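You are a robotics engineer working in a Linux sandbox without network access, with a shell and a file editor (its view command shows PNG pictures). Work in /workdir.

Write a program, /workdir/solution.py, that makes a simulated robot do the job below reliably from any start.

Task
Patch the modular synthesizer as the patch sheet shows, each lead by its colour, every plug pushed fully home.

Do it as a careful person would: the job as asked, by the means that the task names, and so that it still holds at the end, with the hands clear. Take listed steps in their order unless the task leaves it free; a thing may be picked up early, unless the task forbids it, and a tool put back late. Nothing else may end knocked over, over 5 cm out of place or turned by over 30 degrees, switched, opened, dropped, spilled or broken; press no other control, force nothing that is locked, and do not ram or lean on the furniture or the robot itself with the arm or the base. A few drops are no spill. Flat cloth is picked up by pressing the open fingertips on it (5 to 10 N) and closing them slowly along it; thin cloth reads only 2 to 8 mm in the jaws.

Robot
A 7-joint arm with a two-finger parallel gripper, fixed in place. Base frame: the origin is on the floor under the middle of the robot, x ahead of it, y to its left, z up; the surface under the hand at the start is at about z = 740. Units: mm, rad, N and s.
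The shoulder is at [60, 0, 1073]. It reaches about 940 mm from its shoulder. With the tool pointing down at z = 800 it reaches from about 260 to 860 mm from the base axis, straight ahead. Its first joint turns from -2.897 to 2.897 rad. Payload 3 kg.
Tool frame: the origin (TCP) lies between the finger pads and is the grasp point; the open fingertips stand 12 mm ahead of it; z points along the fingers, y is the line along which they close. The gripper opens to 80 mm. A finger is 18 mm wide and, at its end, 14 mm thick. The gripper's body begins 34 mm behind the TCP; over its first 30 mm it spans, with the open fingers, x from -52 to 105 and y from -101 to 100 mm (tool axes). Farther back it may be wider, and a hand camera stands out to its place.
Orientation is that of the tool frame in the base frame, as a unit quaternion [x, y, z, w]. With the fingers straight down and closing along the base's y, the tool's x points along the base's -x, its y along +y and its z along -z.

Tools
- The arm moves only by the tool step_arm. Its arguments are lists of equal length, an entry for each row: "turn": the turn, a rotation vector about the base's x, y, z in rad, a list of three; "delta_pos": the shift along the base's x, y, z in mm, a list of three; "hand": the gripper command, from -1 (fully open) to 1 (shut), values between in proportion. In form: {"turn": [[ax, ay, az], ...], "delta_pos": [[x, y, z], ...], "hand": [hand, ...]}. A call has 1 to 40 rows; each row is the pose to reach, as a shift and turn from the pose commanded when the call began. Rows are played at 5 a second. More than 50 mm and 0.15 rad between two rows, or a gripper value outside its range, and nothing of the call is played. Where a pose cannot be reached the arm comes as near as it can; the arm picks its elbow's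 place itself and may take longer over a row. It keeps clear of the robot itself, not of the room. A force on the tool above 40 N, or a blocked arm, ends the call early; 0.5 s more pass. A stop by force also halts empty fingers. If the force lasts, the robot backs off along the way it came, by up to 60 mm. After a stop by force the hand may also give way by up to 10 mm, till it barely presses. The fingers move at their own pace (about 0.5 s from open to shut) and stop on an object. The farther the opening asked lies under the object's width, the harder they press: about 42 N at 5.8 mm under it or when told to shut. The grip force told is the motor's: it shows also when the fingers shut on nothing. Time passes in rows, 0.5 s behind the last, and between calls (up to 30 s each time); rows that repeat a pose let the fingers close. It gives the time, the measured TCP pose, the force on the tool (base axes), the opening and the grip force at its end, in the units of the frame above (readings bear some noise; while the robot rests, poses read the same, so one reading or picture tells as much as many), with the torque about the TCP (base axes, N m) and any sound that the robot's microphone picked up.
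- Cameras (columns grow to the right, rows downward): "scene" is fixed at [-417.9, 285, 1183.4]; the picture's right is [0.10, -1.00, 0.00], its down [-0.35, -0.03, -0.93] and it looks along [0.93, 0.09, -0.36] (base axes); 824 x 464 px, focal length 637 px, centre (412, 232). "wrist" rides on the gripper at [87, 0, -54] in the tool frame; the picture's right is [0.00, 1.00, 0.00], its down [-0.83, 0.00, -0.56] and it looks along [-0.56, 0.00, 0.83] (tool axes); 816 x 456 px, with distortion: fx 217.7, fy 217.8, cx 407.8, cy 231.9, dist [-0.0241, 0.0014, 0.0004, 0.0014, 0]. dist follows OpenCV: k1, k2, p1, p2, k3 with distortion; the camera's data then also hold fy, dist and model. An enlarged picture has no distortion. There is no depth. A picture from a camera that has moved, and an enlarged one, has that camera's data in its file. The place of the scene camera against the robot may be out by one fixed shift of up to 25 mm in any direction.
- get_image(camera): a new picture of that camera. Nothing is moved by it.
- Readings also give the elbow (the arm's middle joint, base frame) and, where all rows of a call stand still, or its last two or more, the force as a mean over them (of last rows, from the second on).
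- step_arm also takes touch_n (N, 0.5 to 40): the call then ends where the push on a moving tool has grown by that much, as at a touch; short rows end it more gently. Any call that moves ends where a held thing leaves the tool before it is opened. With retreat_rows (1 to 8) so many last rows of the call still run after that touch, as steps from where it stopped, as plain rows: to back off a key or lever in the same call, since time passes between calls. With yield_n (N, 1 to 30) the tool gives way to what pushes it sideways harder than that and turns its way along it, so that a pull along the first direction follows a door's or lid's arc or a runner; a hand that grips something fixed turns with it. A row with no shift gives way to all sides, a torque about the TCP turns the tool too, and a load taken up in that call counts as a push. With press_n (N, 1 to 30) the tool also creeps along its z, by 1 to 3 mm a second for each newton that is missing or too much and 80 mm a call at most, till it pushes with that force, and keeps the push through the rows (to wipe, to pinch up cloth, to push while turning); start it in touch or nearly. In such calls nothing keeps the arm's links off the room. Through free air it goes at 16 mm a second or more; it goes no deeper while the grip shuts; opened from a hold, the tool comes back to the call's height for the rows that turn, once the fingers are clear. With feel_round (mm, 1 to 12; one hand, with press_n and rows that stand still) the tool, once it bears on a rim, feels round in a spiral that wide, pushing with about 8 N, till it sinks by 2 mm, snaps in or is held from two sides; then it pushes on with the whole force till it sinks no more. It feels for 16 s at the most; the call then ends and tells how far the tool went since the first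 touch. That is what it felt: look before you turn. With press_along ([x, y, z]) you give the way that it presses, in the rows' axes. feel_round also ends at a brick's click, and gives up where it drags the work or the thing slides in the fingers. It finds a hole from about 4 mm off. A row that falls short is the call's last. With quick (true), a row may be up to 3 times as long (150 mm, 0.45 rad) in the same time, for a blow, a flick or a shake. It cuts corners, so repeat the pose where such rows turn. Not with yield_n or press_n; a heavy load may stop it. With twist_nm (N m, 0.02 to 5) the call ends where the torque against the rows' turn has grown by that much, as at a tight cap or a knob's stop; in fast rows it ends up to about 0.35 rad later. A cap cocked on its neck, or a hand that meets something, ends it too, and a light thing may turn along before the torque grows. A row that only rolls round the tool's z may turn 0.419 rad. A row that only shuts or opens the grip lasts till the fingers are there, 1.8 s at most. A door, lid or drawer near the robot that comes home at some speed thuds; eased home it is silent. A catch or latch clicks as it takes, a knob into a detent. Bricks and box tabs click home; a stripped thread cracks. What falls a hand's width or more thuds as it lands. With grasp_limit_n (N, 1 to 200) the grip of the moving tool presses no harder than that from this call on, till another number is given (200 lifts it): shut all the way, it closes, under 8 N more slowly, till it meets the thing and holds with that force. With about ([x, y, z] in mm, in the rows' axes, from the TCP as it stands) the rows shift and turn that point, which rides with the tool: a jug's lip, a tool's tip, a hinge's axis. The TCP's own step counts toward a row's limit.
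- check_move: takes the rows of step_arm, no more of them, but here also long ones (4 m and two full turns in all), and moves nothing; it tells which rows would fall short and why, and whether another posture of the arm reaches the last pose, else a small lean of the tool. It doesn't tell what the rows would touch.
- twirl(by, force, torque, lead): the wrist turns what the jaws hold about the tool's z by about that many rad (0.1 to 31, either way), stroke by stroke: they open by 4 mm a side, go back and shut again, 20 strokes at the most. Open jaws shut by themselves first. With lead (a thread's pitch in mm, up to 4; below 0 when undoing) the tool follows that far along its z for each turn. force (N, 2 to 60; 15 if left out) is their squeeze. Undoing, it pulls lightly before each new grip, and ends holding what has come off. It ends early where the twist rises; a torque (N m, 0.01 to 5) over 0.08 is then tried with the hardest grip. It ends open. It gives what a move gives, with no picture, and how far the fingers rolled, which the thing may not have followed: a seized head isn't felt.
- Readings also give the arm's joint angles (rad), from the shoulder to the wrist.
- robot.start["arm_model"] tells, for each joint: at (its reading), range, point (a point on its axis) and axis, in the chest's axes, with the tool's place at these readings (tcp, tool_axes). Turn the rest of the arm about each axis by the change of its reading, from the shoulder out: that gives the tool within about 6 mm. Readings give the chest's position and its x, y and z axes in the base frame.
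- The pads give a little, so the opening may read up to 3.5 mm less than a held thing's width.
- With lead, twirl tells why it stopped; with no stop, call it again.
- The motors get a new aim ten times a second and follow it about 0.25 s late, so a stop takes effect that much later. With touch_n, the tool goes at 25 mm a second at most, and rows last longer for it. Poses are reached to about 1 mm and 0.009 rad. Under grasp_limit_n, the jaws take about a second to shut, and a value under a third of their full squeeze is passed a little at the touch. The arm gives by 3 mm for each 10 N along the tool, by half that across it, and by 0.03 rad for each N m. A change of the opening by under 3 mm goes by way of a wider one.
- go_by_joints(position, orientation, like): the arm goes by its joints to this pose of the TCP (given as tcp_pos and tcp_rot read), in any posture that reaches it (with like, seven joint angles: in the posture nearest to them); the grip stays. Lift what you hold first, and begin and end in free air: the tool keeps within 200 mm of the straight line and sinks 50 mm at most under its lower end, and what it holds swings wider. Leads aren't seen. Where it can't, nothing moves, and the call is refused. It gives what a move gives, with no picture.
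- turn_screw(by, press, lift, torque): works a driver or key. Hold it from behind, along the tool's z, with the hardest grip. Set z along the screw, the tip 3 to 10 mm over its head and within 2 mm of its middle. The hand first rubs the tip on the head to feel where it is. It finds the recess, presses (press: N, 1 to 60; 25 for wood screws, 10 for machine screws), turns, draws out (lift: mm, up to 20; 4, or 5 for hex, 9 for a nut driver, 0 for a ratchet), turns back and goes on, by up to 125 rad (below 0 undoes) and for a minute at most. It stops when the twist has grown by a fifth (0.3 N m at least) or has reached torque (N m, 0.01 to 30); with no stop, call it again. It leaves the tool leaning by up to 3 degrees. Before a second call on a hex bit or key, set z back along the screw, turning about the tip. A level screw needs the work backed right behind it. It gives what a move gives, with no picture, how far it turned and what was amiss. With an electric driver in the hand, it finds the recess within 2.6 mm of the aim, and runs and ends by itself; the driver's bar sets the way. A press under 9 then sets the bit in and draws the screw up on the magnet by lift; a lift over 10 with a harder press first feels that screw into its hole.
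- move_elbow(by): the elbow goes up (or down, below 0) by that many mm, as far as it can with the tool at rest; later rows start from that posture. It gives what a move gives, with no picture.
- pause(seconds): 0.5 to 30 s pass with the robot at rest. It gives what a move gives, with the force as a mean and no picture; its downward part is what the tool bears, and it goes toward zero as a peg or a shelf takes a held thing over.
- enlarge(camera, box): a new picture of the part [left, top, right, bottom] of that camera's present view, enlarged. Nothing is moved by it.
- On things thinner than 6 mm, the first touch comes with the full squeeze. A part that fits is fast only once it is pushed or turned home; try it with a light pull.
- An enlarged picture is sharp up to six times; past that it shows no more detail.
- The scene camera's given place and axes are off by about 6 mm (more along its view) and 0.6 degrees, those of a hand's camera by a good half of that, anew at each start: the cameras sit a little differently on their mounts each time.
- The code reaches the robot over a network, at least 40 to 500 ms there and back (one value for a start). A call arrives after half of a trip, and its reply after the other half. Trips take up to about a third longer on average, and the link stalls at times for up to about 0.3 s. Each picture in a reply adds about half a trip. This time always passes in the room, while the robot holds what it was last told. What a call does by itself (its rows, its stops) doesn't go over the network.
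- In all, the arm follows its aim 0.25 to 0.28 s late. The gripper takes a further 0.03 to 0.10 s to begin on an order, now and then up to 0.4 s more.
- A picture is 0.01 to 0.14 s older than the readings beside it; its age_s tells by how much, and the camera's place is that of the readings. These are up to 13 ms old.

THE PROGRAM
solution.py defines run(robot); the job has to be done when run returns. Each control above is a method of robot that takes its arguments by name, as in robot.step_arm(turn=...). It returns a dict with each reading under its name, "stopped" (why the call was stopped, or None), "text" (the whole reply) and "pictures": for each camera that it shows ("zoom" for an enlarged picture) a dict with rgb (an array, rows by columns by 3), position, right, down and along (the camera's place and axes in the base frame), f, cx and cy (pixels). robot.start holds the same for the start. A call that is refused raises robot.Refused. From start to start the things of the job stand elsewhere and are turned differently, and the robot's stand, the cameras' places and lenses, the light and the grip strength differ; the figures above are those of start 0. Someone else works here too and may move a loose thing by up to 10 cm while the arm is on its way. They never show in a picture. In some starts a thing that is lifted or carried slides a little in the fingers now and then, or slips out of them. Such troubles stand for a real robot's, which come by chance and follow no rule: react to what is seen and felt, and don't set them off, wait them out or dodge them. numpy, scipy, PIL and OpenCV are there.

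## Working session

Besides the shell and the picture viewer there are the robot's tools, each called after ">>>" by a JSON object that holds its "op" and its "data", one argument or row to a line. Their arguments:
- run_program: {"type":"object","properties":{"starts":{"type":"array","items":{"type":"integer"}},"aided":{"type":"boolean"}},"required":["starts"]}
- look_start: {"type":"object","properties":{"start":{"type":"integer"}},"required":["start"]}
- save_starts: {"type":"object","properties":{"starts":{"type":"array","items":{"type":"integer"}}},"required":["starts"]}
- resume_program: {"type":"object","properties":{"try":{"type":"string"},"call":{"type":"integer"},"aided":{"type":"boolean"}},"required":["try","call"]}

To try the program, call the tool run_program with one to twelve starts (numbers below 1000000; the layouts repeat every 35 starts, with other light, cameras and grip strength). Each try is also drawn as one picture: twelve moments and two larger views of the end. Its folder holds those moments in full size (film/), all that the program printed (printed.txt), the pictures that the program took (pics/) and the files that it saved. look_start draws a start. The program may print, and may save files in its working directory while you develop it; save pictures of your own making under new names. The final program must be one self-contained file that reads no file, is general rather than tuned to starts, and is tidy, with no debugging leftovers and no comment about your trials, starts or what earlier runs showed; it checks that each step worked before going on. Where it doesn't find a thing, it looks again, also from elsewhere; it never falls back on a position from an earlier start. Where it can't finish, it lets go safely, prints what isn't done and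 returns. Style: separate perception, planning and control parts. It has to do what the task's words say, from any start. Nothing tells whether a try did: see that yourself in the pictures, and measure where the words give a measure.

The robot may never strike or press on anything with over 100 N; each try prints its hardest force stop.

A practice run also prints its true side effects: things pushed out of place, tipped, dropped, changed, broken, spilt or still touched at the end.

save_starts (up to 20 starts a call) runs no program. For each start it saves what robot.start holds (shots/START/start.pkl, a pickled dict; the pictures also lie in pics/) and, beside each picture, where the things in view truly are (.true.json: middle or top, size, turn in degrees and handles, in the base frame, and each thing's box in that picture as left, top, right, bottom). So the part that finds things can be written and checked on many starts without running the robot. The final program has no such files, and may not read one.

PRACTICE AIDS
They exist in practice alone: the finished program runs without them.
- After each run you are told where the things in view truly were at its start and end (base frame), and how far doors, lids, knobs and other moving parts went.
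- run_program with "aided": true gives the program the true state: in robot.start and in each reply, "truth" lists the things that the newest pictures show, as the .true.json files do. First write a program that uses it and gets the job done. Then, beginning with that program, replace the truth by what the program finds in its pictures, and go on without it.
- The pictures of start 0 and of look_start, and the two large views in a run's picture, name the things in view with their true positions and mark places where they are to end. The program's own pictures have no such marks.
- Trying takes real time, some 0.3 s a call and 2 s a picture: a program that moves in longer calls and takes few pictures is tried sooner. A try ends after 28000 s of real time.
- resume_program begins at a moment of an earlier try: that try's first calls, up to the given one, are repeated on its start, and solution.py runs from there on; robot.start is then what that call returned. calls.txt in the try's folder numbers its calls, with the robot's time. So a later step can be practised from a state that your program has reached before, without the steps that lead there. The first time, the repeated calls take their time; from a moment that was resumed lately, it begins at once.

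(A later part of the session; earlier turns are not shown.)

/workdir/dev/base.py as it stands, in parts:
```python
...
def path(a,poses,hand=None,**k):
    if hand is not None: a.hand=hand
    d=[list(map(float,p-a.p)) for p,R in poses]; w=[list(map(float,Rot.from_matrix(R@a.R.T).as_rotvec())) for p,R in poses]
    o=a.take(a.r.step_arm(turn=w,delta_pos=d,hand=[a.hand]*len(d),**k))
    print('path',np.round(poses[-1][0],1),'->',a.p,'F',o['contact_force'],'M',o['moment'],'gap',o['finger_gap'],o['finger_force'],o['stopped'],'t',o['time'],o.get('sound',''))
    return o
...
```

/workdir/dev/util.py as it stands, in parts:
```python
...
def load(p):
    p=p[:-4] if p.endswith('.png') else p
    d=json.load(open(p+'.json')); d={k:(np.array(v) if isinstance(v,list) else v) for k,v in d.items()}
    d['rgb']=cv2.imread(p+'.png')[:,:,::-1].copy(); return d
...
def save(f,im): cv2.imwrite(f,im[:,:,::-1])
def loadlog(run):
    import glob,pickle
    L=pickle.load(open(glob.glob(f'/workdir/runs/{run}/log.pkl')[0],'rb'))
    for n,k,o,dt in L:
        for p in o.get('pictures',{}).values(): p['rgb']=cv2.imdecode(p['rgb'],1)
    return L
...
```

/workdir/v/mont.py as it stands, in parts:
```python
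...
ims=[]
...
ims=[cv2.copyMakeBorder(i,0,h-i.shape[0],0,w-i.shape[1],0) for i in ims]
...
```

```bash
cd /workdir && cat src/d_plug.py src/p_arm.py dev/build.sh dev/rec.py dev/util.py
```

```text
# ======================================================================================
# Perception: plugs
# ======================================================================================


@dataclass
class Plug:
    tip: np.ndarray
    axis: np.ndarray            # the way the pin points
    support: float = 0.0        # the share of its outline that the pictures show

    def at(self, behind):
        """Points of the axis so far behind the tip."""
        return self.tip - np.multiply.outer(behind, self.axis)

    @property
    def middle(self):
        return self.at((PIN_LENGTH + BARREL_END) / 2)

    def out_of(self, pose):
        return Plug(pose.out(self.tip), pose.R @ self.axis, self.support)

    def within(self, pose):
        return Plug(pose.into(self.tip), self.axis @ pose.R, self.support)


def colour_map(rgb, gains, colour):
    """How much each pixel looks like this lead, from 0 to 1."""
    balanced = cv2.GaussianBlur(rgb.astype(np.float32), (0, 0), 0.6) * gains.astype(np.float32)
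    red, green, blue = cv2.split(balanced)
    top = np.maximum(np.maximum(red, green), blue)
    saturation = (top - np.minimum(np.minimum(red, green), blue)) / (top + 8)
    hue = np.degrees(np.arctan2(0.866 * (green - blue), red - (green + blue) / 2))
    own_hue, hue_range, least = COLOURS[colour]
    off = np.abs((hue - own_hue + 180) % 360 - 180)
    return np.clip((saturation - least) / 0.2 + 0.5, 0, 1) * np.clip((hue_range - off) / 5 + 0.5, 0, 1)


def plug_outline(plug, eye):
    """The plug's outline seen from `eye`: points, points just outside them, and their part's name."""
    towards = eye - plug.middle
    near = unit(towards - plug.axis * (towards @ plug.axis))
    side = np.cross(plug.axis, near)
    distance = towards @ near
    points, outside, parts = [], [], []

    def flank(part, behind, radius):
        lean = np.clip(radius / distance, -1, 1) * np.ones_like(behind)
        for sign in (-1, 1):
            out = np.outer(lean, near) + np.outer(sign * np.sqrt(1 - lean ** 2), side)
            points.append(plug.at(behind) + out * np.reshape(radius, (-1, 1)))
            outside.append(out)
            parts.extend([part] * len(behind))

    def rim(part, behind, radius, way, angles):
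        centre = plug.at(behind)
        view = unit(eye - centre)
        tilt = way * view @ plug.axis
        bulge = -np.sign(tilt) * near
        points.append(centre + radius * (np.outer(np.cos(angles), bulge) + np.outer(np.sin(angles), side)))
        ahead = unit(way * plug.axis - view * tilt)
        out = np.outer(np.cos(angles), ahead) + np.outer(abs(tilt) * np.sin(angles), side)
        outside.append(out / np.linalg.norm(out, axis=1, keepdims=True))
        parts.extend([part] * len(angles))

    flank("barrel", np.linspace(PIN_LENGTH + 1.5, BARREL_END - 1.5, 24), BARREL_RADIUS)
    flank("tail", np.linspace(BARREL_END + 3, PLUG_LENGTH - 1.5, 4), np.interp(np.linspace(3, 8.5, 4), (0, 10), TAIL_RADII))
    flank("pin", np.linspace(2.5, 9.0, 6), PIN_RADIUS)
    rim("front", PIN_LENGTH + 0.1, BARREL_RADIUS - 0.3, 1, np.radians([-58, -50, -42, -34, -27, 27, 34, 42, 50, 58]))
    rim("back", BARREL_END - 0.1, BARREL_RADIUS - 0.3, -1, np.radians([-62, -55, 55, 62]))
    rim("tip", 0.0, 0.95, 1, np.radians([-35, -20, -7, 7, 20, 35]))
    return np.vstack(points), np.vstack(outside), np.array(parts)


def find_edges(view, shade, plug, reach):
    """Searches across the expected outline, by colour, or within a short reach by contrast.

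    Gives the edges' pixels, the outline's normals there, and how clear each edge is.
    """
    points, outside, parts = plug_outline(plug, view.pose.p)
    pixels = view.project(points)
    normals = view.project(points + 0.1 * outside) - pixels
    normals /= np.linalg.norm(normals, axis=1, keepdims=True) + 1e-9
    scale = float(view.scale(plug.middle))
    span = max(reach * scale, 1.6)
    offsets = np.arange(-np.ceil(span * 2), np.ceil(span * 2) + 1) / 2
    line = pixels[:, None] + offsets[None, :, None] * normals[:, None]
    step = normals[:, None]
    metal = np.isin(parts, ("pin", "tip"))
    wide = max(1.0, 0.4 * scale)
    fall = pick(shade, line - wide * step) - pick(shade, line + wide * step)
    if reach > 1.0:
        strength, least = np.where(metal[:, None], 0.0, fall), 0.3
    else:
        image = view.rgb.astype(np.float32)
        strength = np.linalg.norm(pick(image, line + 0.8 * step) - pick(image, line - 0.8 * step), axis=-1)
        coloured = pick(shade, pixels - max(2.0, 1.2 * scale) * normals) - pick(shade, pixels + max(2.0, 1.2 * scale) * normals)
        strength, least = strength * (metal | (coloured > 0.3))[:, None], 14.0
    strength = ndimage.gaussian_filter1d(strength, 1.0, axis=1) * (1 - 0.4 * (offsets / offsets[-1]) ** 2)
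    best = np.clip(strength.argmax(1), 1, len(offsets) - 2)
    rows = np.arange(len(best))
    left, peak, right = (strength[rows, best + k] for k in (-1, 0, 1))
    shift = offsets[best] + 0.25 * (left - right) / np.minimum(left - 2 * peak + right, -1e-6)
    clear = (peak > least) & (peak >= left) & (peak >= right) & view.shows(pixels, span + 2)
    return pixels + np.where(clear, shift, 0.0)[:, None] * normals, normals, clear


def fit_plug(views, shades, plug, prior, reaches=(4.0, 2.5, 1.5, 0.7, 0.4)):
    """Fits the plug's outline to the pictures; `prior` gives further residuals of a pose."""
    for reach in reaches:
        edges = [find_edges(view, shade, plug, reach) for view, shade in zip(views, shades)]
        across = axes(plug.axis, np.roll(plug.axis, 1) + [0.3, -0.2, 0.1])[:, :2]
        start = plug

        def moved(x):
            axis = unit(start.axis + across @ x[3:] / 20)
            return Plug(start.middle + x[:3] + axis * (PIN_LENGTH + BARREL_END) / 2, axis)

        def misses(trial):
            return np.concatenate([((view.project(plug_outline(trial, view.pose.p)[0]) - pixels) * normals).sum(1)[clear]
                                   / view.scale(start.middle) for view, (pixels, normals, clear) in zip(views, edges)])

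        fit = least_squares(lambda x: np.r_[misses(moved(x)), prior(moved(x)), 0.01 * x], np.zeros(5),
                            loss="soft_l1", f_scale=reach / 6, max_nfev=8)
        plug = moved(fit.x)
        plug.support = float(np.sum(np.abs(misses(plug)) < 0.45) / sum(len(edge[2]) for edge in edges))
    return plug


# ======================================================================================
# Control: the arm and its cameras
# ======================================================================================


class Arm:
    """Moves the tool to poses of the base frame and keeps the newest readings."""

    def __init__(self, robot):
        self.robot = robot
        self.note(robot.start)
        self.aim = self.pose
        self.opening = 0.0 if self.reading["finger_force"] > 3 else self.gap

    def note(self, reading):
        self.reading = reading
        self.pose = Pose(np.array(reading["tcp_pos"], float), Rotation.from_quat(reading["tcp_rot"]).as_matrix())
        self.gap = reading["finger_gap"]
        self.force = np.array(reading["contact_force"], float)

    def rows(self, poses):
        return dict(turn=[turn_between(self.aim.R, pose.R).tolist() for pose in poses],
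                    delta_pos=[(pose.p - self.aim.p).tolist() for pose in poses],
                    hand=[float(np.clip(1 - self.opening / 40, -1, 1))] * len(poses))

    def play(self, poses, **options):
        """Plays poses as rows. Gives None if all were played, else why the robot stopped."""
        for first in range(0, len(poses), 40):
            part = poses[first:first + 40]
            before = self.aim
            self.note(self.robot.step_arm(**self.rows(part), **options))
            if self.reading["stopped"]:
                self.aim = nearest_on_path([before] + part, self.pose)
                return self.reading["stopped"]
            self.aim = self.pose if "press_n" in options else part[-1]
        return None

    def move(self, *targets, step=45.0, spin=0.14, settle=0, opening=None, **options):
        """Goes through the targets along straight lines, in rows of at most `step` and `spin`."""
        if opening is not None:
            self.opening = opening
        poses = interpolate([self.aim, *targets], step, spin)
        return self.play(poses + poses[-1:] * settle, **options)

    def can_reach(self, *targets):
        reply = self.robot.check_move(**self.rows(interpolate([self.aim, *targets], 150.0, 0.6)))
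        return reply

    def set_grip(self, opening, **options):
        self.opening = opening
        self.play([self.aim], **options)


def interpolate(poses, step, spin):
    """Rows along straight lines through the poses, turning the way that the wrist allows."""
    rows = []
    for start, end in zip(poses, poses[1:]):
        first, last = lean_and_yaw(start), lean_and_yaw(end)
        shift, change = end.p - start.p, last - first
        count = int(max(1, np.ceil(np.linalg.norm(shift) / step), np.ceil(np.linalg.norm(change) / spin)))
        for k in range(1, count + 1):
            *lean, yaw = first + change * k / count
            rows.append(Pose(start.p + shift * k / count, turn([*lean, 0.0]) @ axes(-UP, heading(yaw))))
    return rows


def nearest_on_path(path, pose):
    """Where a stopped call leaves the commanded pose: on its path if the tool is near that."""
    fine = [path[0]] + interpolate(path, 0.5, 0.004)
    misses = [np.linalg.norm(p.p - pose.p) + 100 * np.linalg.norm(p.R - pose.R) for p in fine]
    return fine[int(np.argmin(misses))] if min(misses) < 4 else pose

#!/bin/bash
# usage: build.sh [extra files...]
cd /workdir; cat src/*.py > lib.py; cat lib.py "$@" > solution.py


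import pickle as _pk, time as _tm
class Recorder:
    def __init__(s,robot):
        s._r=robot; s.start=robot.start; s.Refused=robot.Refused; s.log=[]; s.t0=_tm.time(); s._add('start',{},robot.start,0)
    def _add(s,name,k,o,dt):
        o=dict(o)
        if 'pictures' in o: o['pictures']={c:{**p,'rgb':cv2.imencode('.png',p['rgb'])[1]} for c,p in o['pictures'].items()}
        s.log.append((name,k,o,dt))
    def __getattr__(s,name):
        def f(**k):
            t=_tm.time(); o=getattr(s._r,name)(**k); s._add(name,k,o,_tm.time()-t); return o
        return f
    def save(s):
        _pk.dump(s.log,open('log.pkl','wb')); print('real time %.0f s, calls %d'%(_tm.time()-s.t0,len(s.log)))

def fmt(a): return np.array2string(np.asarray(a,float),precision=1,suppress_small=True,separator=',').replace(' ','')
def rep(arm,tag,P=None):
    o=arm.reading; extra=[l for l in o['text'].split('\n') if l.split(':')[0] not in('time','tcp_pos','tcp_rot','contact_force','moment','finger_gap','finger_force','joint angles','elbow','chest position','chest axes',"joints allow a turn about the tool's z of")]
    print(tag,o['time'],fmt(arm.pose.p if P is None else P.into(arm.pose.p)),'e',fmt(arm.pose.p-arm.aim.p),'F',fmt(arm.force),'gap',arm.gap,o['finger_force'],[e[:150] for e in extra])
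def tru(o,name):
    print('    ',[(t['centre'],t['yaw'],t['tilt'],t['foot_top_z']) for t in o.get('truth',[]) if name in t['name'] and 'yaw' in t])
def recorded(f):
    def run(robot):
        robot=Recorder(robot)
        try: f(robot)
        finally: robot.save()
    return run
import json,cv2,numpy as np,sys
sys.path.insert(0,'/workdir/dev')
from base import *
def load(p):
    p=p[:-4] if p.endswith('.png') else p
    d=json.load(open(p+'.json')); d={k:(np.array(v) if isinstance(v,list) else v) for k,v in d.items()}
    d['rgb']=cv2.imread(p+'.png')[:,:,::-1].copy(); return d
def rect(pic,o,u,v,W,H,s):
    xs=(np.arange(int(W*s))+.5)/s-W/2; ys=H/2-(np.arange(int(H*s))+.5)/s
    P=o+xs[None,:,None]*u+ys[:,None,None]*v
    q=proj(pic,P).astype(np.float32)
    return cv2.remap(pic['rgb'],q[...,0]-.5,q[...,1]-.5,cv2.INTER_CUBIC)
def grid(im,W,H,s,d=10):
    im=im.copy()
    for x in range(-int(W/2)//d*d,int(W/2)+1,d):
        X=int((x+W/2)*s); cv2.line(im,(X,0),(X,6),(255,255,0),1)
        if x%(2*d)==0: cv2.putText(im,str(x),(X-10,18),0,.35,(255,255,0),1)
    for y in range(-int(H/2)//d*d,int(H/2)+1,d):
        Y=int((H/2-y)*s); cv2.line(im,(0,Y),(6,Y),(255,255,0),1); cv2.putText(im,str(y),(8,Y+4),0,.35,(255,255,0),1)
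    return im
def save(f,im): cv2.imwrite(f,im[:,:,::-1])
def loadlog(run):
    import glob,pickle
    L=pickle.load(open(glob.glob(f'/workdir/runs/{run}/log.pkl')[0],'rb'))
    for n,k,o,dt in L:
        for p in o.get('pictures',{}).values(): p['rgb']=cv2.imdecode(p['rgb'],1)
    return L
def draw_plug(V,plug,shade=None,im=None,k=3,reach=.4):
    import lib
    pts,out,parts=lib.plug_outline(plug,V.pose.p); px=V.project(pts)
    c=px.mean(0); h=int(V.scale(plug.middle)*34); 
    M=np.array([[1,0,h-c[0]],[0,1,h-c[1]]])*(200/h)*k/2
    n=int(200*k)
    im=cv2.warpAffine(V.rgb if im is None else im,M,(n,n),flags=cv2.INTER_CUBIC)
    f=lambda p:tuple((M@np.r_[p,1]*16).astype(int))
    if shade is not None:
        e,nn,cl=lib.find_edges(V,shade,plug,reach)
        for p in e[cl]: cv2.circle(im,f(p),32,(0,255,0),1,cv2.LINE_AA,4)
    for p in px: cv2.circle(im,f(p),14,(255,255,0),-1,cv2.LINE_AA,4)
    return im
```

```bash
cd /workdir && cat dev/t_cal.py dev/e4.py dev/e5.py dev/e6.py
```

```text
import sys; sys.path.insert(0,'/workdir/dev'); sys.path.insert(0,'/workdir')
from util import loadlog,save
from lib import *
np.set_printoptions(precision=3,suppress=True,linewidth=160)
for st in(0,9,19,30):
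    L=loadlog(f'006_start{st}/')
    s=L[0][2]; a=np.array(s['tcp_pos'],float); a[2]=792
    sc,P=find_panel(View(s['pictures']['wrist']),a,500); P.p[2]=792
    views=[];tcps=[]
    for n,k,o,dt in L:
        if n=='step_arm': last=o
        if n=='enlarge':
            V=View(o['pictures']['zoom']); views.append(V); T=Pose(np.array(last['tcp_pos']),Rotation.from_quat(last['tcp_rot']).as_matrix()); tcps.append(T)
    print('cam in tool',*[T.into(V.stated.p).round(1) for T,V in list(zip(tcps,views))[:7]])
    print('  rot',*[(T.R.T@V.stated.R)[:,2] for T,V in list(zip(tcps,views))[:3]])
    obs=[]
    for V in views[:5]:
        sc,Q=match_panel(V,P.p,30,[yaw_of(P)+d for d in(-.02,-.01,0,.01,.02)],2.0)
        obs.append(jack_pixels(V,Q,6))
    print([len(o[0]) for o in obs],[round(V.focal[0]) for V in views[:6]])
    def jk(g): return np.array([[(m-2)*MODULE_PITCH*(1+g[0])+x+g[1]*(1 if r==1 else -1),y+g[2]*(1-r),0] for m in range(5) for r,(x,y) in enumerate(ROW_PLACES)])
    def res(x,views=views,obs=obs):
        Q=flat_pose(*x[:4]); r=[]
        for V,(i,px) in zip(views,obs):
            V.set_mount(x[4:10]); pts=Q.out(jk(x[10:])[i]); r.append(((V.project(pts)-px)/V.scale(pts)[:,None]).ravel())
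        return np.concatenate(r)
    x0=np.r_[P.p,yaw_of(P),np.zeros(9)]
    f=least_squares(res,x0,loss='soft_l1',f_scale=.2,x_scale='jac'); x=f.x
    print(st,x[:3],np.degrees(x[3]),x[4:7],x[7:10],'pitch',MODULE_PITCH*(1+x[10]),x[11:],'rms',np.sqrt(np.mean(f.fun**2)))
    Q=flat_pose(*x[:4]); J=jk(x[10:])
    for k,V in enumerate(views):
        V.set_mount(x[4:10]); i,px=jack_pixels(V,Q,4)
        def r2(t): 
            pts=Q.out(J[i])+t; return ((V.project(pts)-px)/V.scale(pts)[:,None]).ravel()
        g=least_squares(r2,np.zeros(3)); 
        if st==0 or k<5: print('   view',k,len(i),g.x,'rms %.3f'%np.sqrt(np.mean(g.fun**2)))
@recorded
def run(robot):
    arm=Arm(robot); P=flat_pose(484.33,343.33,792.3,np.radians(-49.28)); u,v=P.R[:,0],P.R[:,1]
    m=np.array([0.393,3.648,-1.833,0.001,-0.003,0.004])
    d=np.array([-0.629,-0.777,0]); ctr=np.array([199,408,745.5]); tip=ctr+25*d
    def wz(box): 
        o=robot.enlarge(camera='wrist',box=box); tru(o,'blue patch plug'); return View(o['pictures']['zoom'],m)
    for a in(-0.9,0.9,0):
        R=axes(-UP,turn(UP*a)@d)
        arm.move(Pose.placing([10,0,75],np.array([181,422,745.]),R),opening=80,settle=1); wz([328,150,488,250])
    g=Pose(tip-d*40+UP*7.5,R)
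    arm.move(g.shifted(UP*8),opening=24); arm.move(g.shifted(-UP*4),step=3,touch_n=2.5); rep(arm,'touch')
    arm.move(arm.aim.shifted(UP*1.2)); arm.set_grip(0,grasp_limit_n=6); rep(arm,'grip'); wz([340,225,476,345])
    W=P.out([-179,-45,-6]); R0=axes(-UP,u); R=turn(v*np.radians(12))@R0; tt=np.array([40,0,7.5])
    arm.move(arm.aim.shifted(UP*70),Pose.placing(tt,W-u*25+UP*30,R),Pose.placing(tt,W-u*6,R),step=25)
    arm.move(arm.aim.shifted(u*14),step=1.5,touch_n=1.5); rep(arm,'wall',P)
    T=arm.aim.out(tt); piv=np.array([3,0,7.5]); poses=[]
    for ph in np.linspace(12,82,16)[1:]:
        r=37-2.5*min(1,(ph-12)/40); f=np.radians(ph)
        poses.append(Pose.placing(piv,T-u*r*np.cos(f)+UP*r*np.sin(f),turn(v*np.radians(12-(ph-12)/70*12))@R0))
    arm.play(poses); rep(arm,'pivot',P)
    arm.move(arm.aim.shifted(-u*8),grasp_limit_n=200,settle=2); arm.move(arm.aim.shifted(UP*40)); rep(arm,'up',P)
    wz([360,230,456,345])
    J=P.out(JACKS[0])
    arm.move(Pose(J+UP*58+u*2,R0),settle=1); rep(arm,'hover',P); wz([360,230,456,345])
    arm.move(arm.aim.shifted(v*-12)); 
    arm.move(arm.aim.shifted(-UP*25),step=1.5,touch_n=1.5); rep(arm,'panel',P); wz([360,230,456,345])
    arm.move(arm.aim.shifted(UP*4)); rep(arm,'above',P)
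@recorded
def run(robot):
    arm=Arm(robot); P=flat_pose(484.33,343.33,792.3,np.radians(-49.28)); u,v=P.R[:,0],P.R[:,1]
    R=turn(v*np.radians(4))@axes(-UP,u); tt=np.array([5.0,0.1,42.6]); J=P.out(JACKS[0])-1.3*v
    def tip(): return fmt((arm.pose.out(tt)-J)@P.R)
    arm.move(Pose.placing(tt,J+UP*3,R),settle=1); print('hover',tip())
    arm.move(arm.aim.shifted(-UP*9),step=2,touch_n=8); print('down',tip()); rep(arm,'   ',P)
    for k in range(11):
        arm.move(arm.aim.shifted(-UP*1.5),settle=2); print('push',tip(),arm.reading['mean force'],arm.reading.get('sound'),[k for k in arm.reading if 'soun' in k or 'hear' in k])
        if arm.force[2]>22: break
    rep(arm,'   ',P)
    o=robot.enlarge(camera='wrist',box=[360,230,456,345]); tru(o,'blue patch plug')
    arm.move(arm.aim.shifted(UP*5),settle=2); print('up',tip(),arm.reading['mean force'])
    for k in range(6):
        arm.move(arm.aim.shifted(UP*1.5),settle=2); print('pull',tip(),arm.reading['mean force'])
    arm.move(arm.aim.shifted(UP*15)); rep(arm,'out',P)
    arm.move(Pose.placing(tt,J+UP*2+u*2+v*1.5,R),settle=1); print('hover',tip())
    arm.move(arm.aim.shifted(-UP*5),step=2,touch_n=3); print('down',tip())
    arm.play([arm.aim]*3,press_n=15,feel_round=4,press_along=[0,0,-1]); print('feel',tip()); rep(arm,'   ',P); print(arm.reading['text'][-600:])
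    o=robot.enlarge(camera='wrist',box=[360,230,456,345]); tru(o,'blue patch plug'); tru(o,'synth')
    arm.set_grip(22); arm.move(arm.aim.shifted(UP*25+u*10),arm.aim.shifted(UP*60+u*50)); rep(arm,'clear',P)
    o=robot.enlarge(camera='wrist',box=[340,200,476,330]); tru(o,'blue patch plug')
@recorded
def run(robot):
    arm=Arm(robot); s=robot.start
    sc,P=find_panel(View(s['pictures']['wrist']),np.r_[arm.pose.p[:2],792],500); P.p[2]=792
    u,v=P.R[:,0],P.R[:,1]
    def shot(*sets):
        V=View(robot.get_image(camera='wrist')['pictures']['wrist'])
        for pts in sets:
            q=V.project(P.out(pts)); lo=np.maximum(q.min(0)-20,0); hi=np.minimum(q.max(0)+20,V.size)
            robot.enlarge(camera='wrist',box=[int(lo[0]),int(lo[1]),int(hi[0]),int(hi[1])])
    arm.move(Pose(P.out([0,-40,200]),axes(-UP,-v)),settle=1); shot(JACKS)
    arm.move(Pose(P.out([0,-70,200]),axes(-UP+0.6*v,-v)),settle=1); shot(JACKS,[[x,y,z] for x in(-230,230) for y,z in((160,40),(300,220))])
    if s['tcp_pos'][1]<90:
      for x in(800,850,880):
        o=arm.can_reach(Pose(np.array([x,0,900.]),axes(-UP,heading(np.pi))),Pose(np.array([x,0,753.]),axes(-UP,heading(np.pi)))); print({k:w for k,w in o.items() if k!='text'})
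    arm.move(Pose(P.out([150,-30,200]),axes(-UP,-u)),settle=1); shot([[x,y,z] for x,z in((40,0),(370,-52)) for y in(-150,150)])
    arm.move(Pose(P.out([-150,-30,200]),axes(-UP,u)),settle=1); shot([[x,y,z] for x,z in((-40,0),(-370,-52)) for y in(-150,150)])
```

```bash
cd /workdir && cat v/mont.py; cat > dev/t_view.py <<'EOF'
import sys; sys.path.insert(0,'/workdir/dev'); sys.path.insert(0,'/workdir')
from util import loadlog,save
import numpy as np, cv2
L=loadlog(sys.argv[1]); ims=[]
for n,k,o,dt in L:
    for c,p in o.get('pictures',{}).items():
        ims.append(cv2.resize(p['rgb'],(660,368),interpolation=cv2.INTER_AREA))
while len(ims)%3: ims.append(ims[0]*0)
save('/workdir/v/x.png',np.vstack([np.hstack(ims[i:i+3]) for i in range(0,len(ims),3)]))
EOF
python3 dev/t_view.py 010_start4
```

```text
import sys,cv2,numpy as np,os
out=sys.argv[1]; nc=int(sys.argv[2]); sc=float(sys.argv[3]); fs=sys.argv[4:]
ims=[]
for f in fs:
    im=cv2.imread(f); im=cv2.resize(im,None,fx=sc,fy=sc,interpolation=cv2.INTER_AREA if sc<1 else cv2.INTER_CUBIC)
    cv2.putText(im,os.path.basename(f)[:-4],(4,14),0,0.5,(0,255,255),1); ims.append(im)
h=max(i.shape[0] for i in ims); w=max(i.shape[1] for i in ims)
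ims=[cv2.copyMakeBorder(i,0,h-i.shape[0],0,w-i.shape[1],0) for i in ims]
while len(ims)%nc: ims.append(ims[0]*0)
cv2.imwrite(out,np.vstack([np.hstack(ims[k:k+nc]) for k in range(0,len(ims),nc)]))
```

View /workdir/v/x.png

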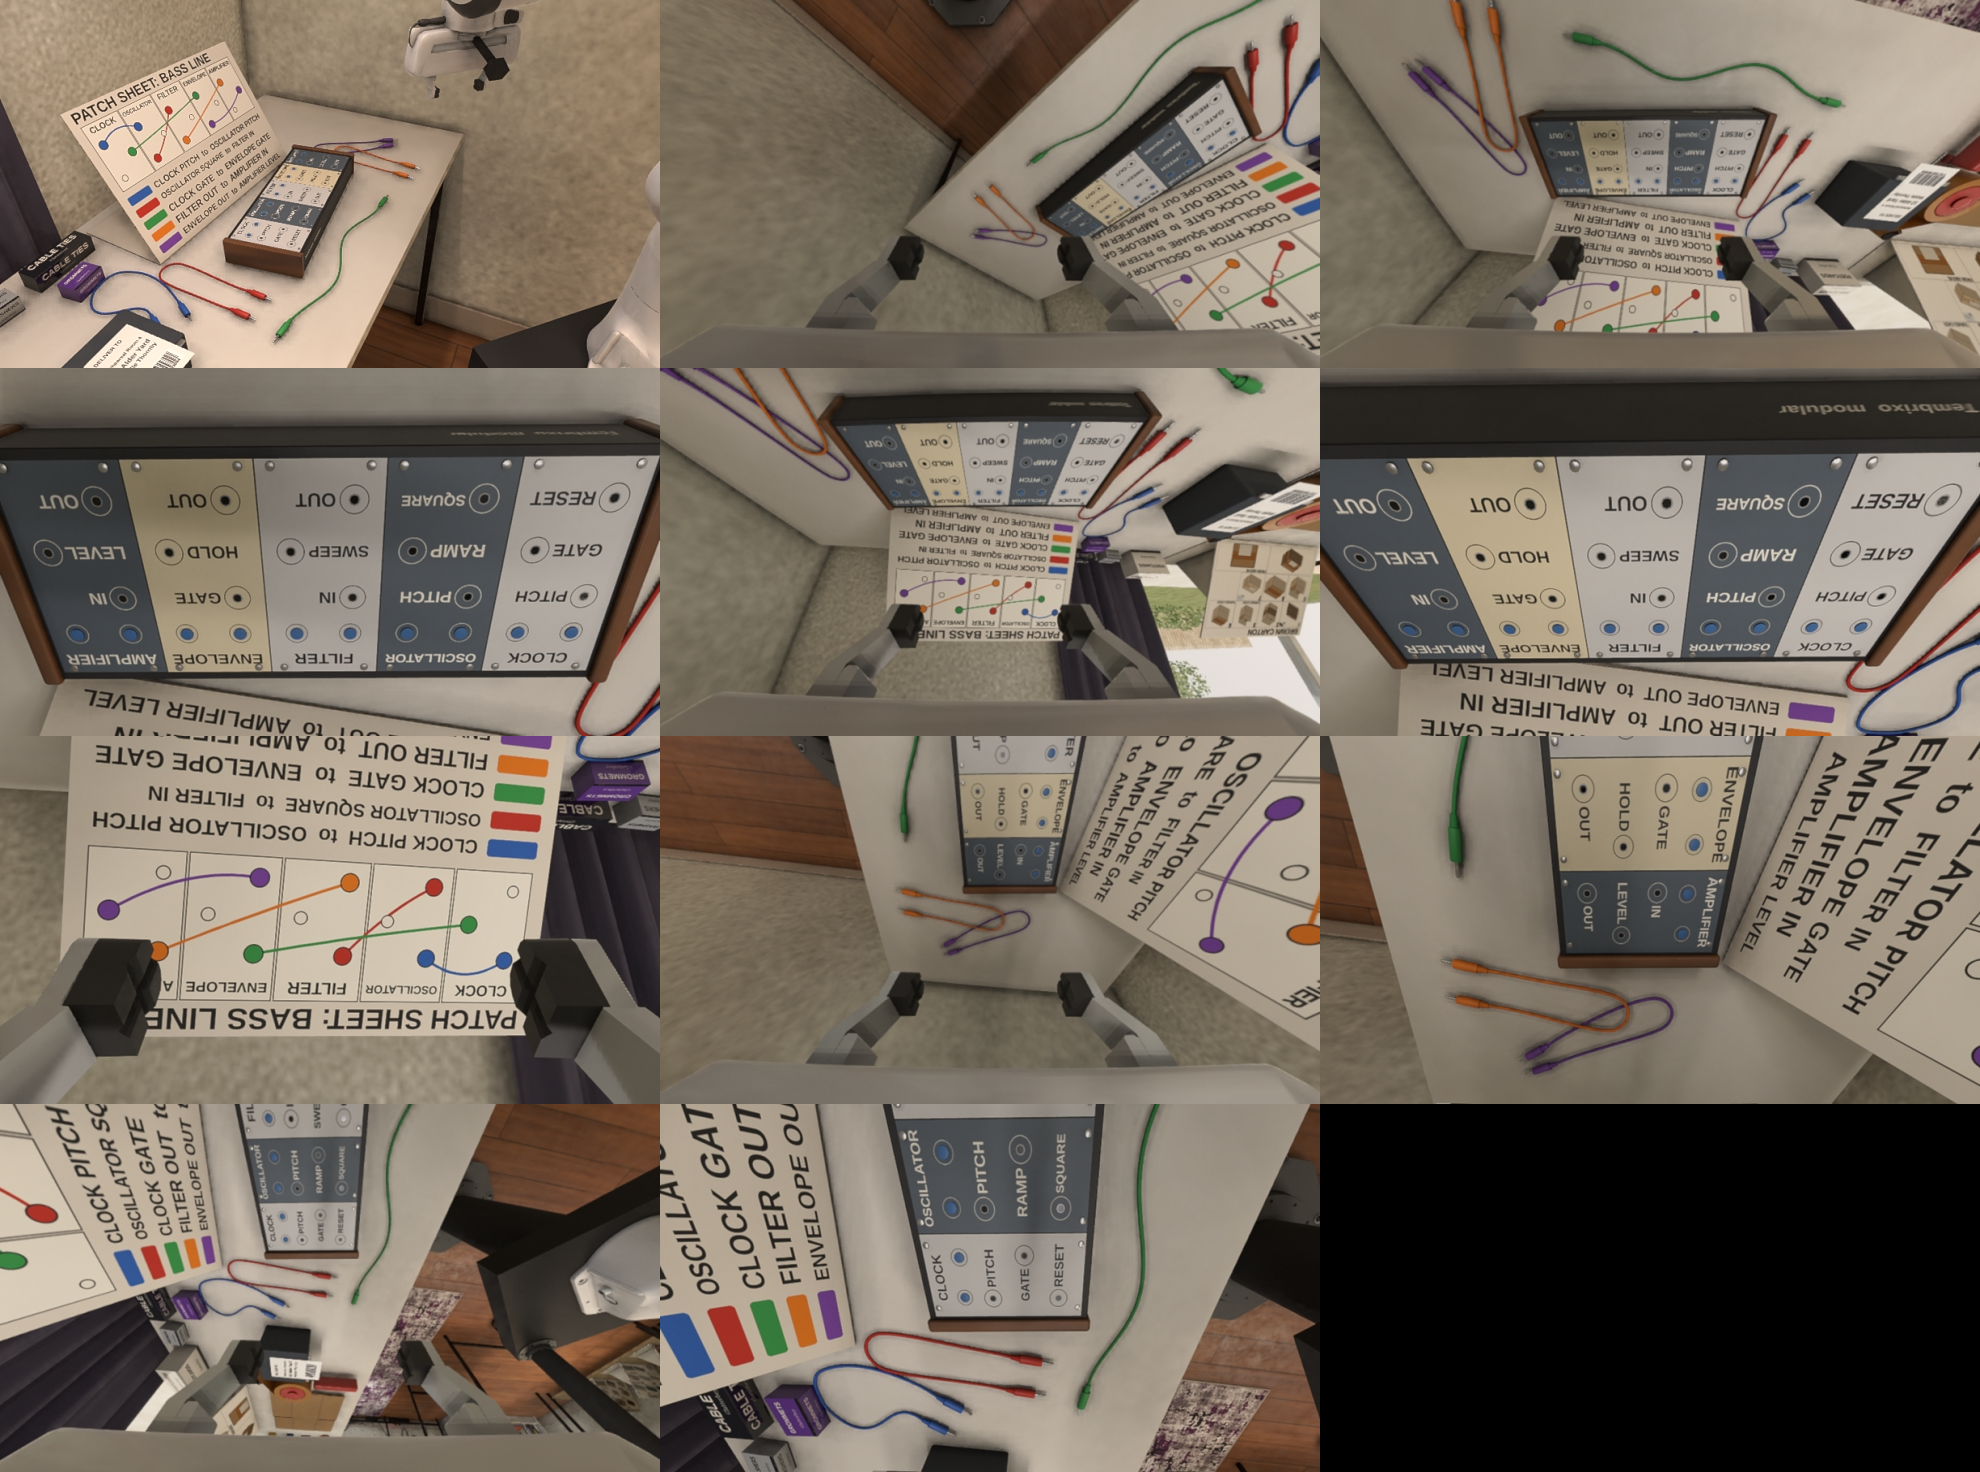

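```bash
cd /workdir && cat > dev/t_view2.py <<'EOF'
import sys; sys.path.insert(0,'/workdir/dev'); sys.path.insert(0,'/workdir')
from util import loadlog,save
import numpy as np, cv2
ims=[]
for st in (8,9,10,13,19,20,23,30,33):
    L=loadlog(f'010_start{st}'); P=[p for n,k,o,dt in L for c,p in o.get('pictures',{}).items()]
    im=cv2.resize(P[int(sys.argv[1])]['rgb'],(660,368),interpolation=cv2.INTER_AREA); cv2.putText(im,str(st),(5,20),0,.7,(255,255,0),2); ims.append(im)
save('/workdir/v/x.png',np.vstack([np.hstack(ims[i:i+3]) for i in range(0,len(ims),3)]))
EOF
python3 dev/t_view2.py 2; python3 -c "
import json;d=json.load(open('/workdir/shots/4/pics/000_wrist.true.json'));
for t in (d if isinstance(d,list) else d['things']): print(t)" 2>&1 | cut -c1-330; ls shots/4 shots/4/pics
```

```text
{'name': 'blue patch lead', 'centre': [455.0, 688.0, 742.0], 'corners': [[442.0, 749.0, 742.0], [402.0, 615.0, 745.0], [420.0, 621.0, 743.0], [511.0, 716.0, 742.0]], 'top_z': 745.0, 'box': [769, 94, 839, 183]}
{'name': 'blue patch plug', 'centre': [366.0, 653.0, 745.0], 'size': [11.0, 11.0, 50.0], 'yaw': -73.0, 'tilt': 90, 'foot_top_z': [740.0, 751.0]}
{'name': 'blue patch plug', 'centre': [380.0, 609.0, 745.0], 'size': [11.0, 11.0, 50.0], 'yaw': -73.0, 'tilt': 90, 'foot_top_z': [740.0, 751.0], 'box': [796, 57, 832, 105]}
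{'name': 'red patch lead', 'centre': [438.0, 580.0, 742.0], 'corners': [[358.0, 539.0, 745.0], [388.0, 504.0, 745.0], [503.0, 617.0, 742.0], [482.0, 640.0, 742.0]], 'top_z': 745.0, 'box': [727, 58, 785, 176]}
{'name': 'red patch plug', 'centre': [341.0, 523.0, 745.0], 'size': [11.0, 11.0, 50.0], 'yaw': -48.0, 'tilt': 90, 'foot_top_z': [740.0, 751.0], 'box': [769, 17, 791, 63]}
{'name': 'red patch plug', 'centre': [371.0, 489.0, 745.0], 'size': [11.0, 11.0, 50.0], 'yaw': -48.0, 'tilt': 90, 'foot_top_z': [740.0, 751.0], 'box': [724, 51, 741, 91]}
{'name': 'green patch lead', 'centre': [416.0, 328.0, 742.0], 'corners': [[303.0, 457.0, 745.0], [303.0, 457.0, 745.0], [528.0, 199.0, 745.0], [528.0, 199.0, 745.0]], 'top_z': 745.0, 'box': [477, -17, 759, 191]}
{'name': 'green patch plug', 'centre': [288.0, 474.0, 745.0], 'size': [11.0, 11.0, 50.0], 'yaw': -142.0, 'tilt': 90, 'foot_top_z': [740.0, 751.0]}
{'name': 'green patch plug', 'centre': [543.0, 182.0, 745.0], 'size': [11.0, 11.0, 50.0], 'yaw': -142.0, 'tilt': 90, 'foot_top_z': [740.0, 751.0], 'box': [452, 186, 479, 207]}
{'name': 'orange patch lead', 'centre': [719.0, 149.0, 744.0], 'corners': [[636.0, 111.0, 745.0], [666.0, 77.0, 745.0], [785.0, 179.0, 748.0], [765.0, 207.0, 746.0]], 'top_z': 748.0, 'box': [402, 244, 464, 298]}
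{'name': 'orange patch plug', 'centre': [618.0, 97.0, 745.0], 'size': [11.0, 11.0, 50.0], 'yaw': -52.0, 'tilt': 90, 'foot_top_z': [739.0, 752.0], 'box': [404, 226, 422, 245]}
{'name': 'orange patch plug', 'centre': [648.0, 63.0, 745.0], 'size': [11.0, 11.0, 50.0], 'yaw': -52.0, 'tilt': 90, 'foot_top_z': [739.0, 752.0], 'box': [386, 239, 404, 256]}
{'name': 'purple patch lead', 'centre': [786.0, 170.0, 742.0], 'corners': [[785.0, 243.0, 742.0], [753.0, 91.0, 745.0], [783.0, 78.0, 745.0], [818.0, 235.0, 742.0]], 'top_z': 745.0, 'box': [405, 284, 478, 306]}
{'name': 'purple patch plug', 'centre': [752.0, 68.0, 745.0], 'size': [11.0, 11.0, 50.0], 'yaw': -3.0, 'tilt': 90, 'foot_top_z': [740.0, 751.0], 'box': [387, 283, 411, 288]}
{'name': 'purple patch plug', 'centre': [777.0, 56.0, 745.0], 'size': [11.0, 11.0, 50.0], 'yaw': -14.0, 'tilt': 90, 'foot_top_z': [740.0, 751.0], 'box': [383, 290, 405, 297]}
{'name': 'modular synthesizer', 'centre': [571.0, 362.0, 768.0], 'size': [358.0, 146.0, 56.0], 'yaw': -37.0, 'tilt': 0, 'foot_top_z': [740.0, 796.0], 'box': [464, 76, 745, 296]}
shots/4:
pics
start.pkl

shots/4/pics:
000_scene.json
000_scene.png
000_scene.true.json
000_wrist.json
000_wrist.png
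000_wrist.true.json
```

View /workdir/v/x.png

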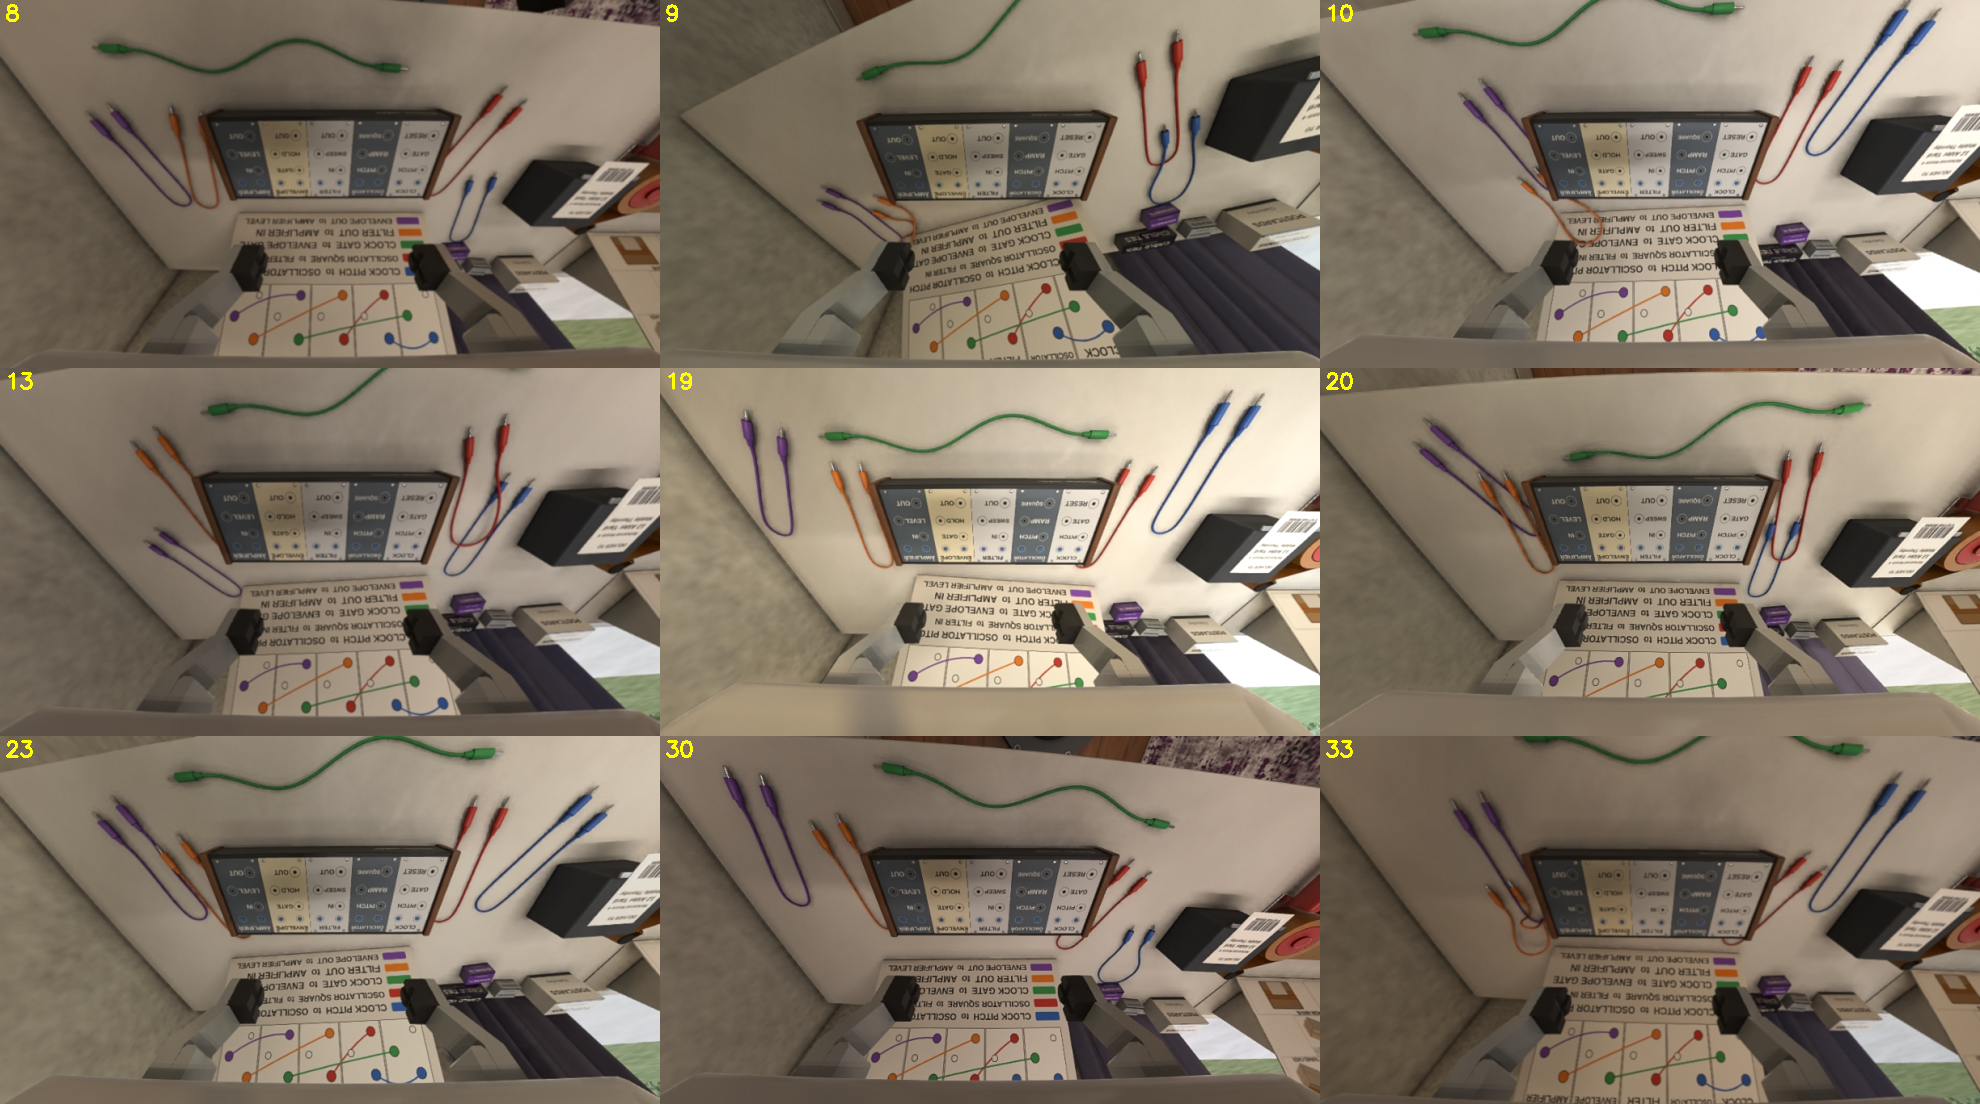

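```bash
cd /workdir && cat > dev/truth.py <<'EOF'
import json,numpy as np
def things(st):
    out=[]
    for c in('scene','wrist'):
        d=json.load(open(f'/workdir/shots/{st%35}/pics/000_{c}.true.json'))
        for t in (d if isinstance(d,list) else d['things']):
            if not any(t['name']==o['name'] and t.get('centre')==o.get('centre') for o in out): out.append(t)
    return out
EOF
cat > dev/t_map.py <<'EOF'
import sys; sys.path.insert(0,'/workdir/dev'); sys.path.insert(0,'/workdir')
from truth import *; import cv2
C=dict(blue=(255,80,0),red=(0,0,255),green=(0,160,0),orange=(0,140,255),purple=(200,0,160))
ims=[]; names=set()
for st in range(35):
    T=things(st); S=[t for t in T if 'synth' in t['name']][0]; c=np.array(S['centre'][:2]); a=np.radians(S['yaw'])
    if np.array([-np.sin(a),np.cos(a)])@c<0: a+=np.pi
    R=np.array([[np.cos(a),-np.sin(a)],[np.sin(a),np.cos(a)]]); s=.42
    im=np.full((250,400,3),255,np.uint8)
    f=lambda p:(lambda q:(int(215+q[0]*s),int(120-q[1]*s)))((np.array(p[:2])-c)@R)
    for t in T:
        names.add(t['name']); col=C.get(t['name'].split()[0],(0,0,0))
        if 'plug' in t['name']:
            y=np.radians(t['yaw']); d=np.array([-np.sin(y),np.cos(y)])*25; p=np.array(t['centre'][:2]); cv2.line(im,f(p-d),f(p+d),col,3)
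        elif 'corners' in t and 'lead' in t['name']: cv2.polylines(im,[np.array([f(p) for p in t['corners']])],True,col,1)
        elif 'size' in t and 'yaw' in t:
            y=np.radians(t['yaw']); Q=np.array([[np.cos(y),-np.sin(y)],[np.sin(y),np.cos(y)]]); h=np.array(t['size'][:2])/2
            cv2.polylines(im,[np.array([f(np.array(t['centre'][:2])+Q@(h*k)) for k in((1,1),(1,-1),(-1,-1),(-1,1))])],True,(90,90,90),1)
    cv2.putText(im,f'{st} {np.degrees(a):.0f} b{np.degrees(np.arctan2(c[1],c[0]-60)):.0f}',(3,14),0,.5,(0,0,0),1); cv2.rectangle(im,(0,0),(399,249),(200,200,200))
    ims.append(im)
cv2.imwrite('v/x.png',np.vstack([np.hstack(ims[i:i+5]) for i in range(0,35,5)])); print(names)
for t in things(9):
    if 'patch lead' not in t['name'] and 'plug' not in t['name']: print(t)
EOF
python3 dev/t_map.py
```

```text
Traceback (most recent call last):
  File "/workdir/dev/t_map.py", line 6, in <module>
    T=things(st); S=[t for t in T if 'synth' in t['name']][0]; c=np.array(S['centre'][:2]); a=np.radians(S['yaw'])
                    ~~~~~~~~~~~~~~~~~~~~~~~~~~~~~~~~~~~~~~^^^
IndexError: list index out of range
```

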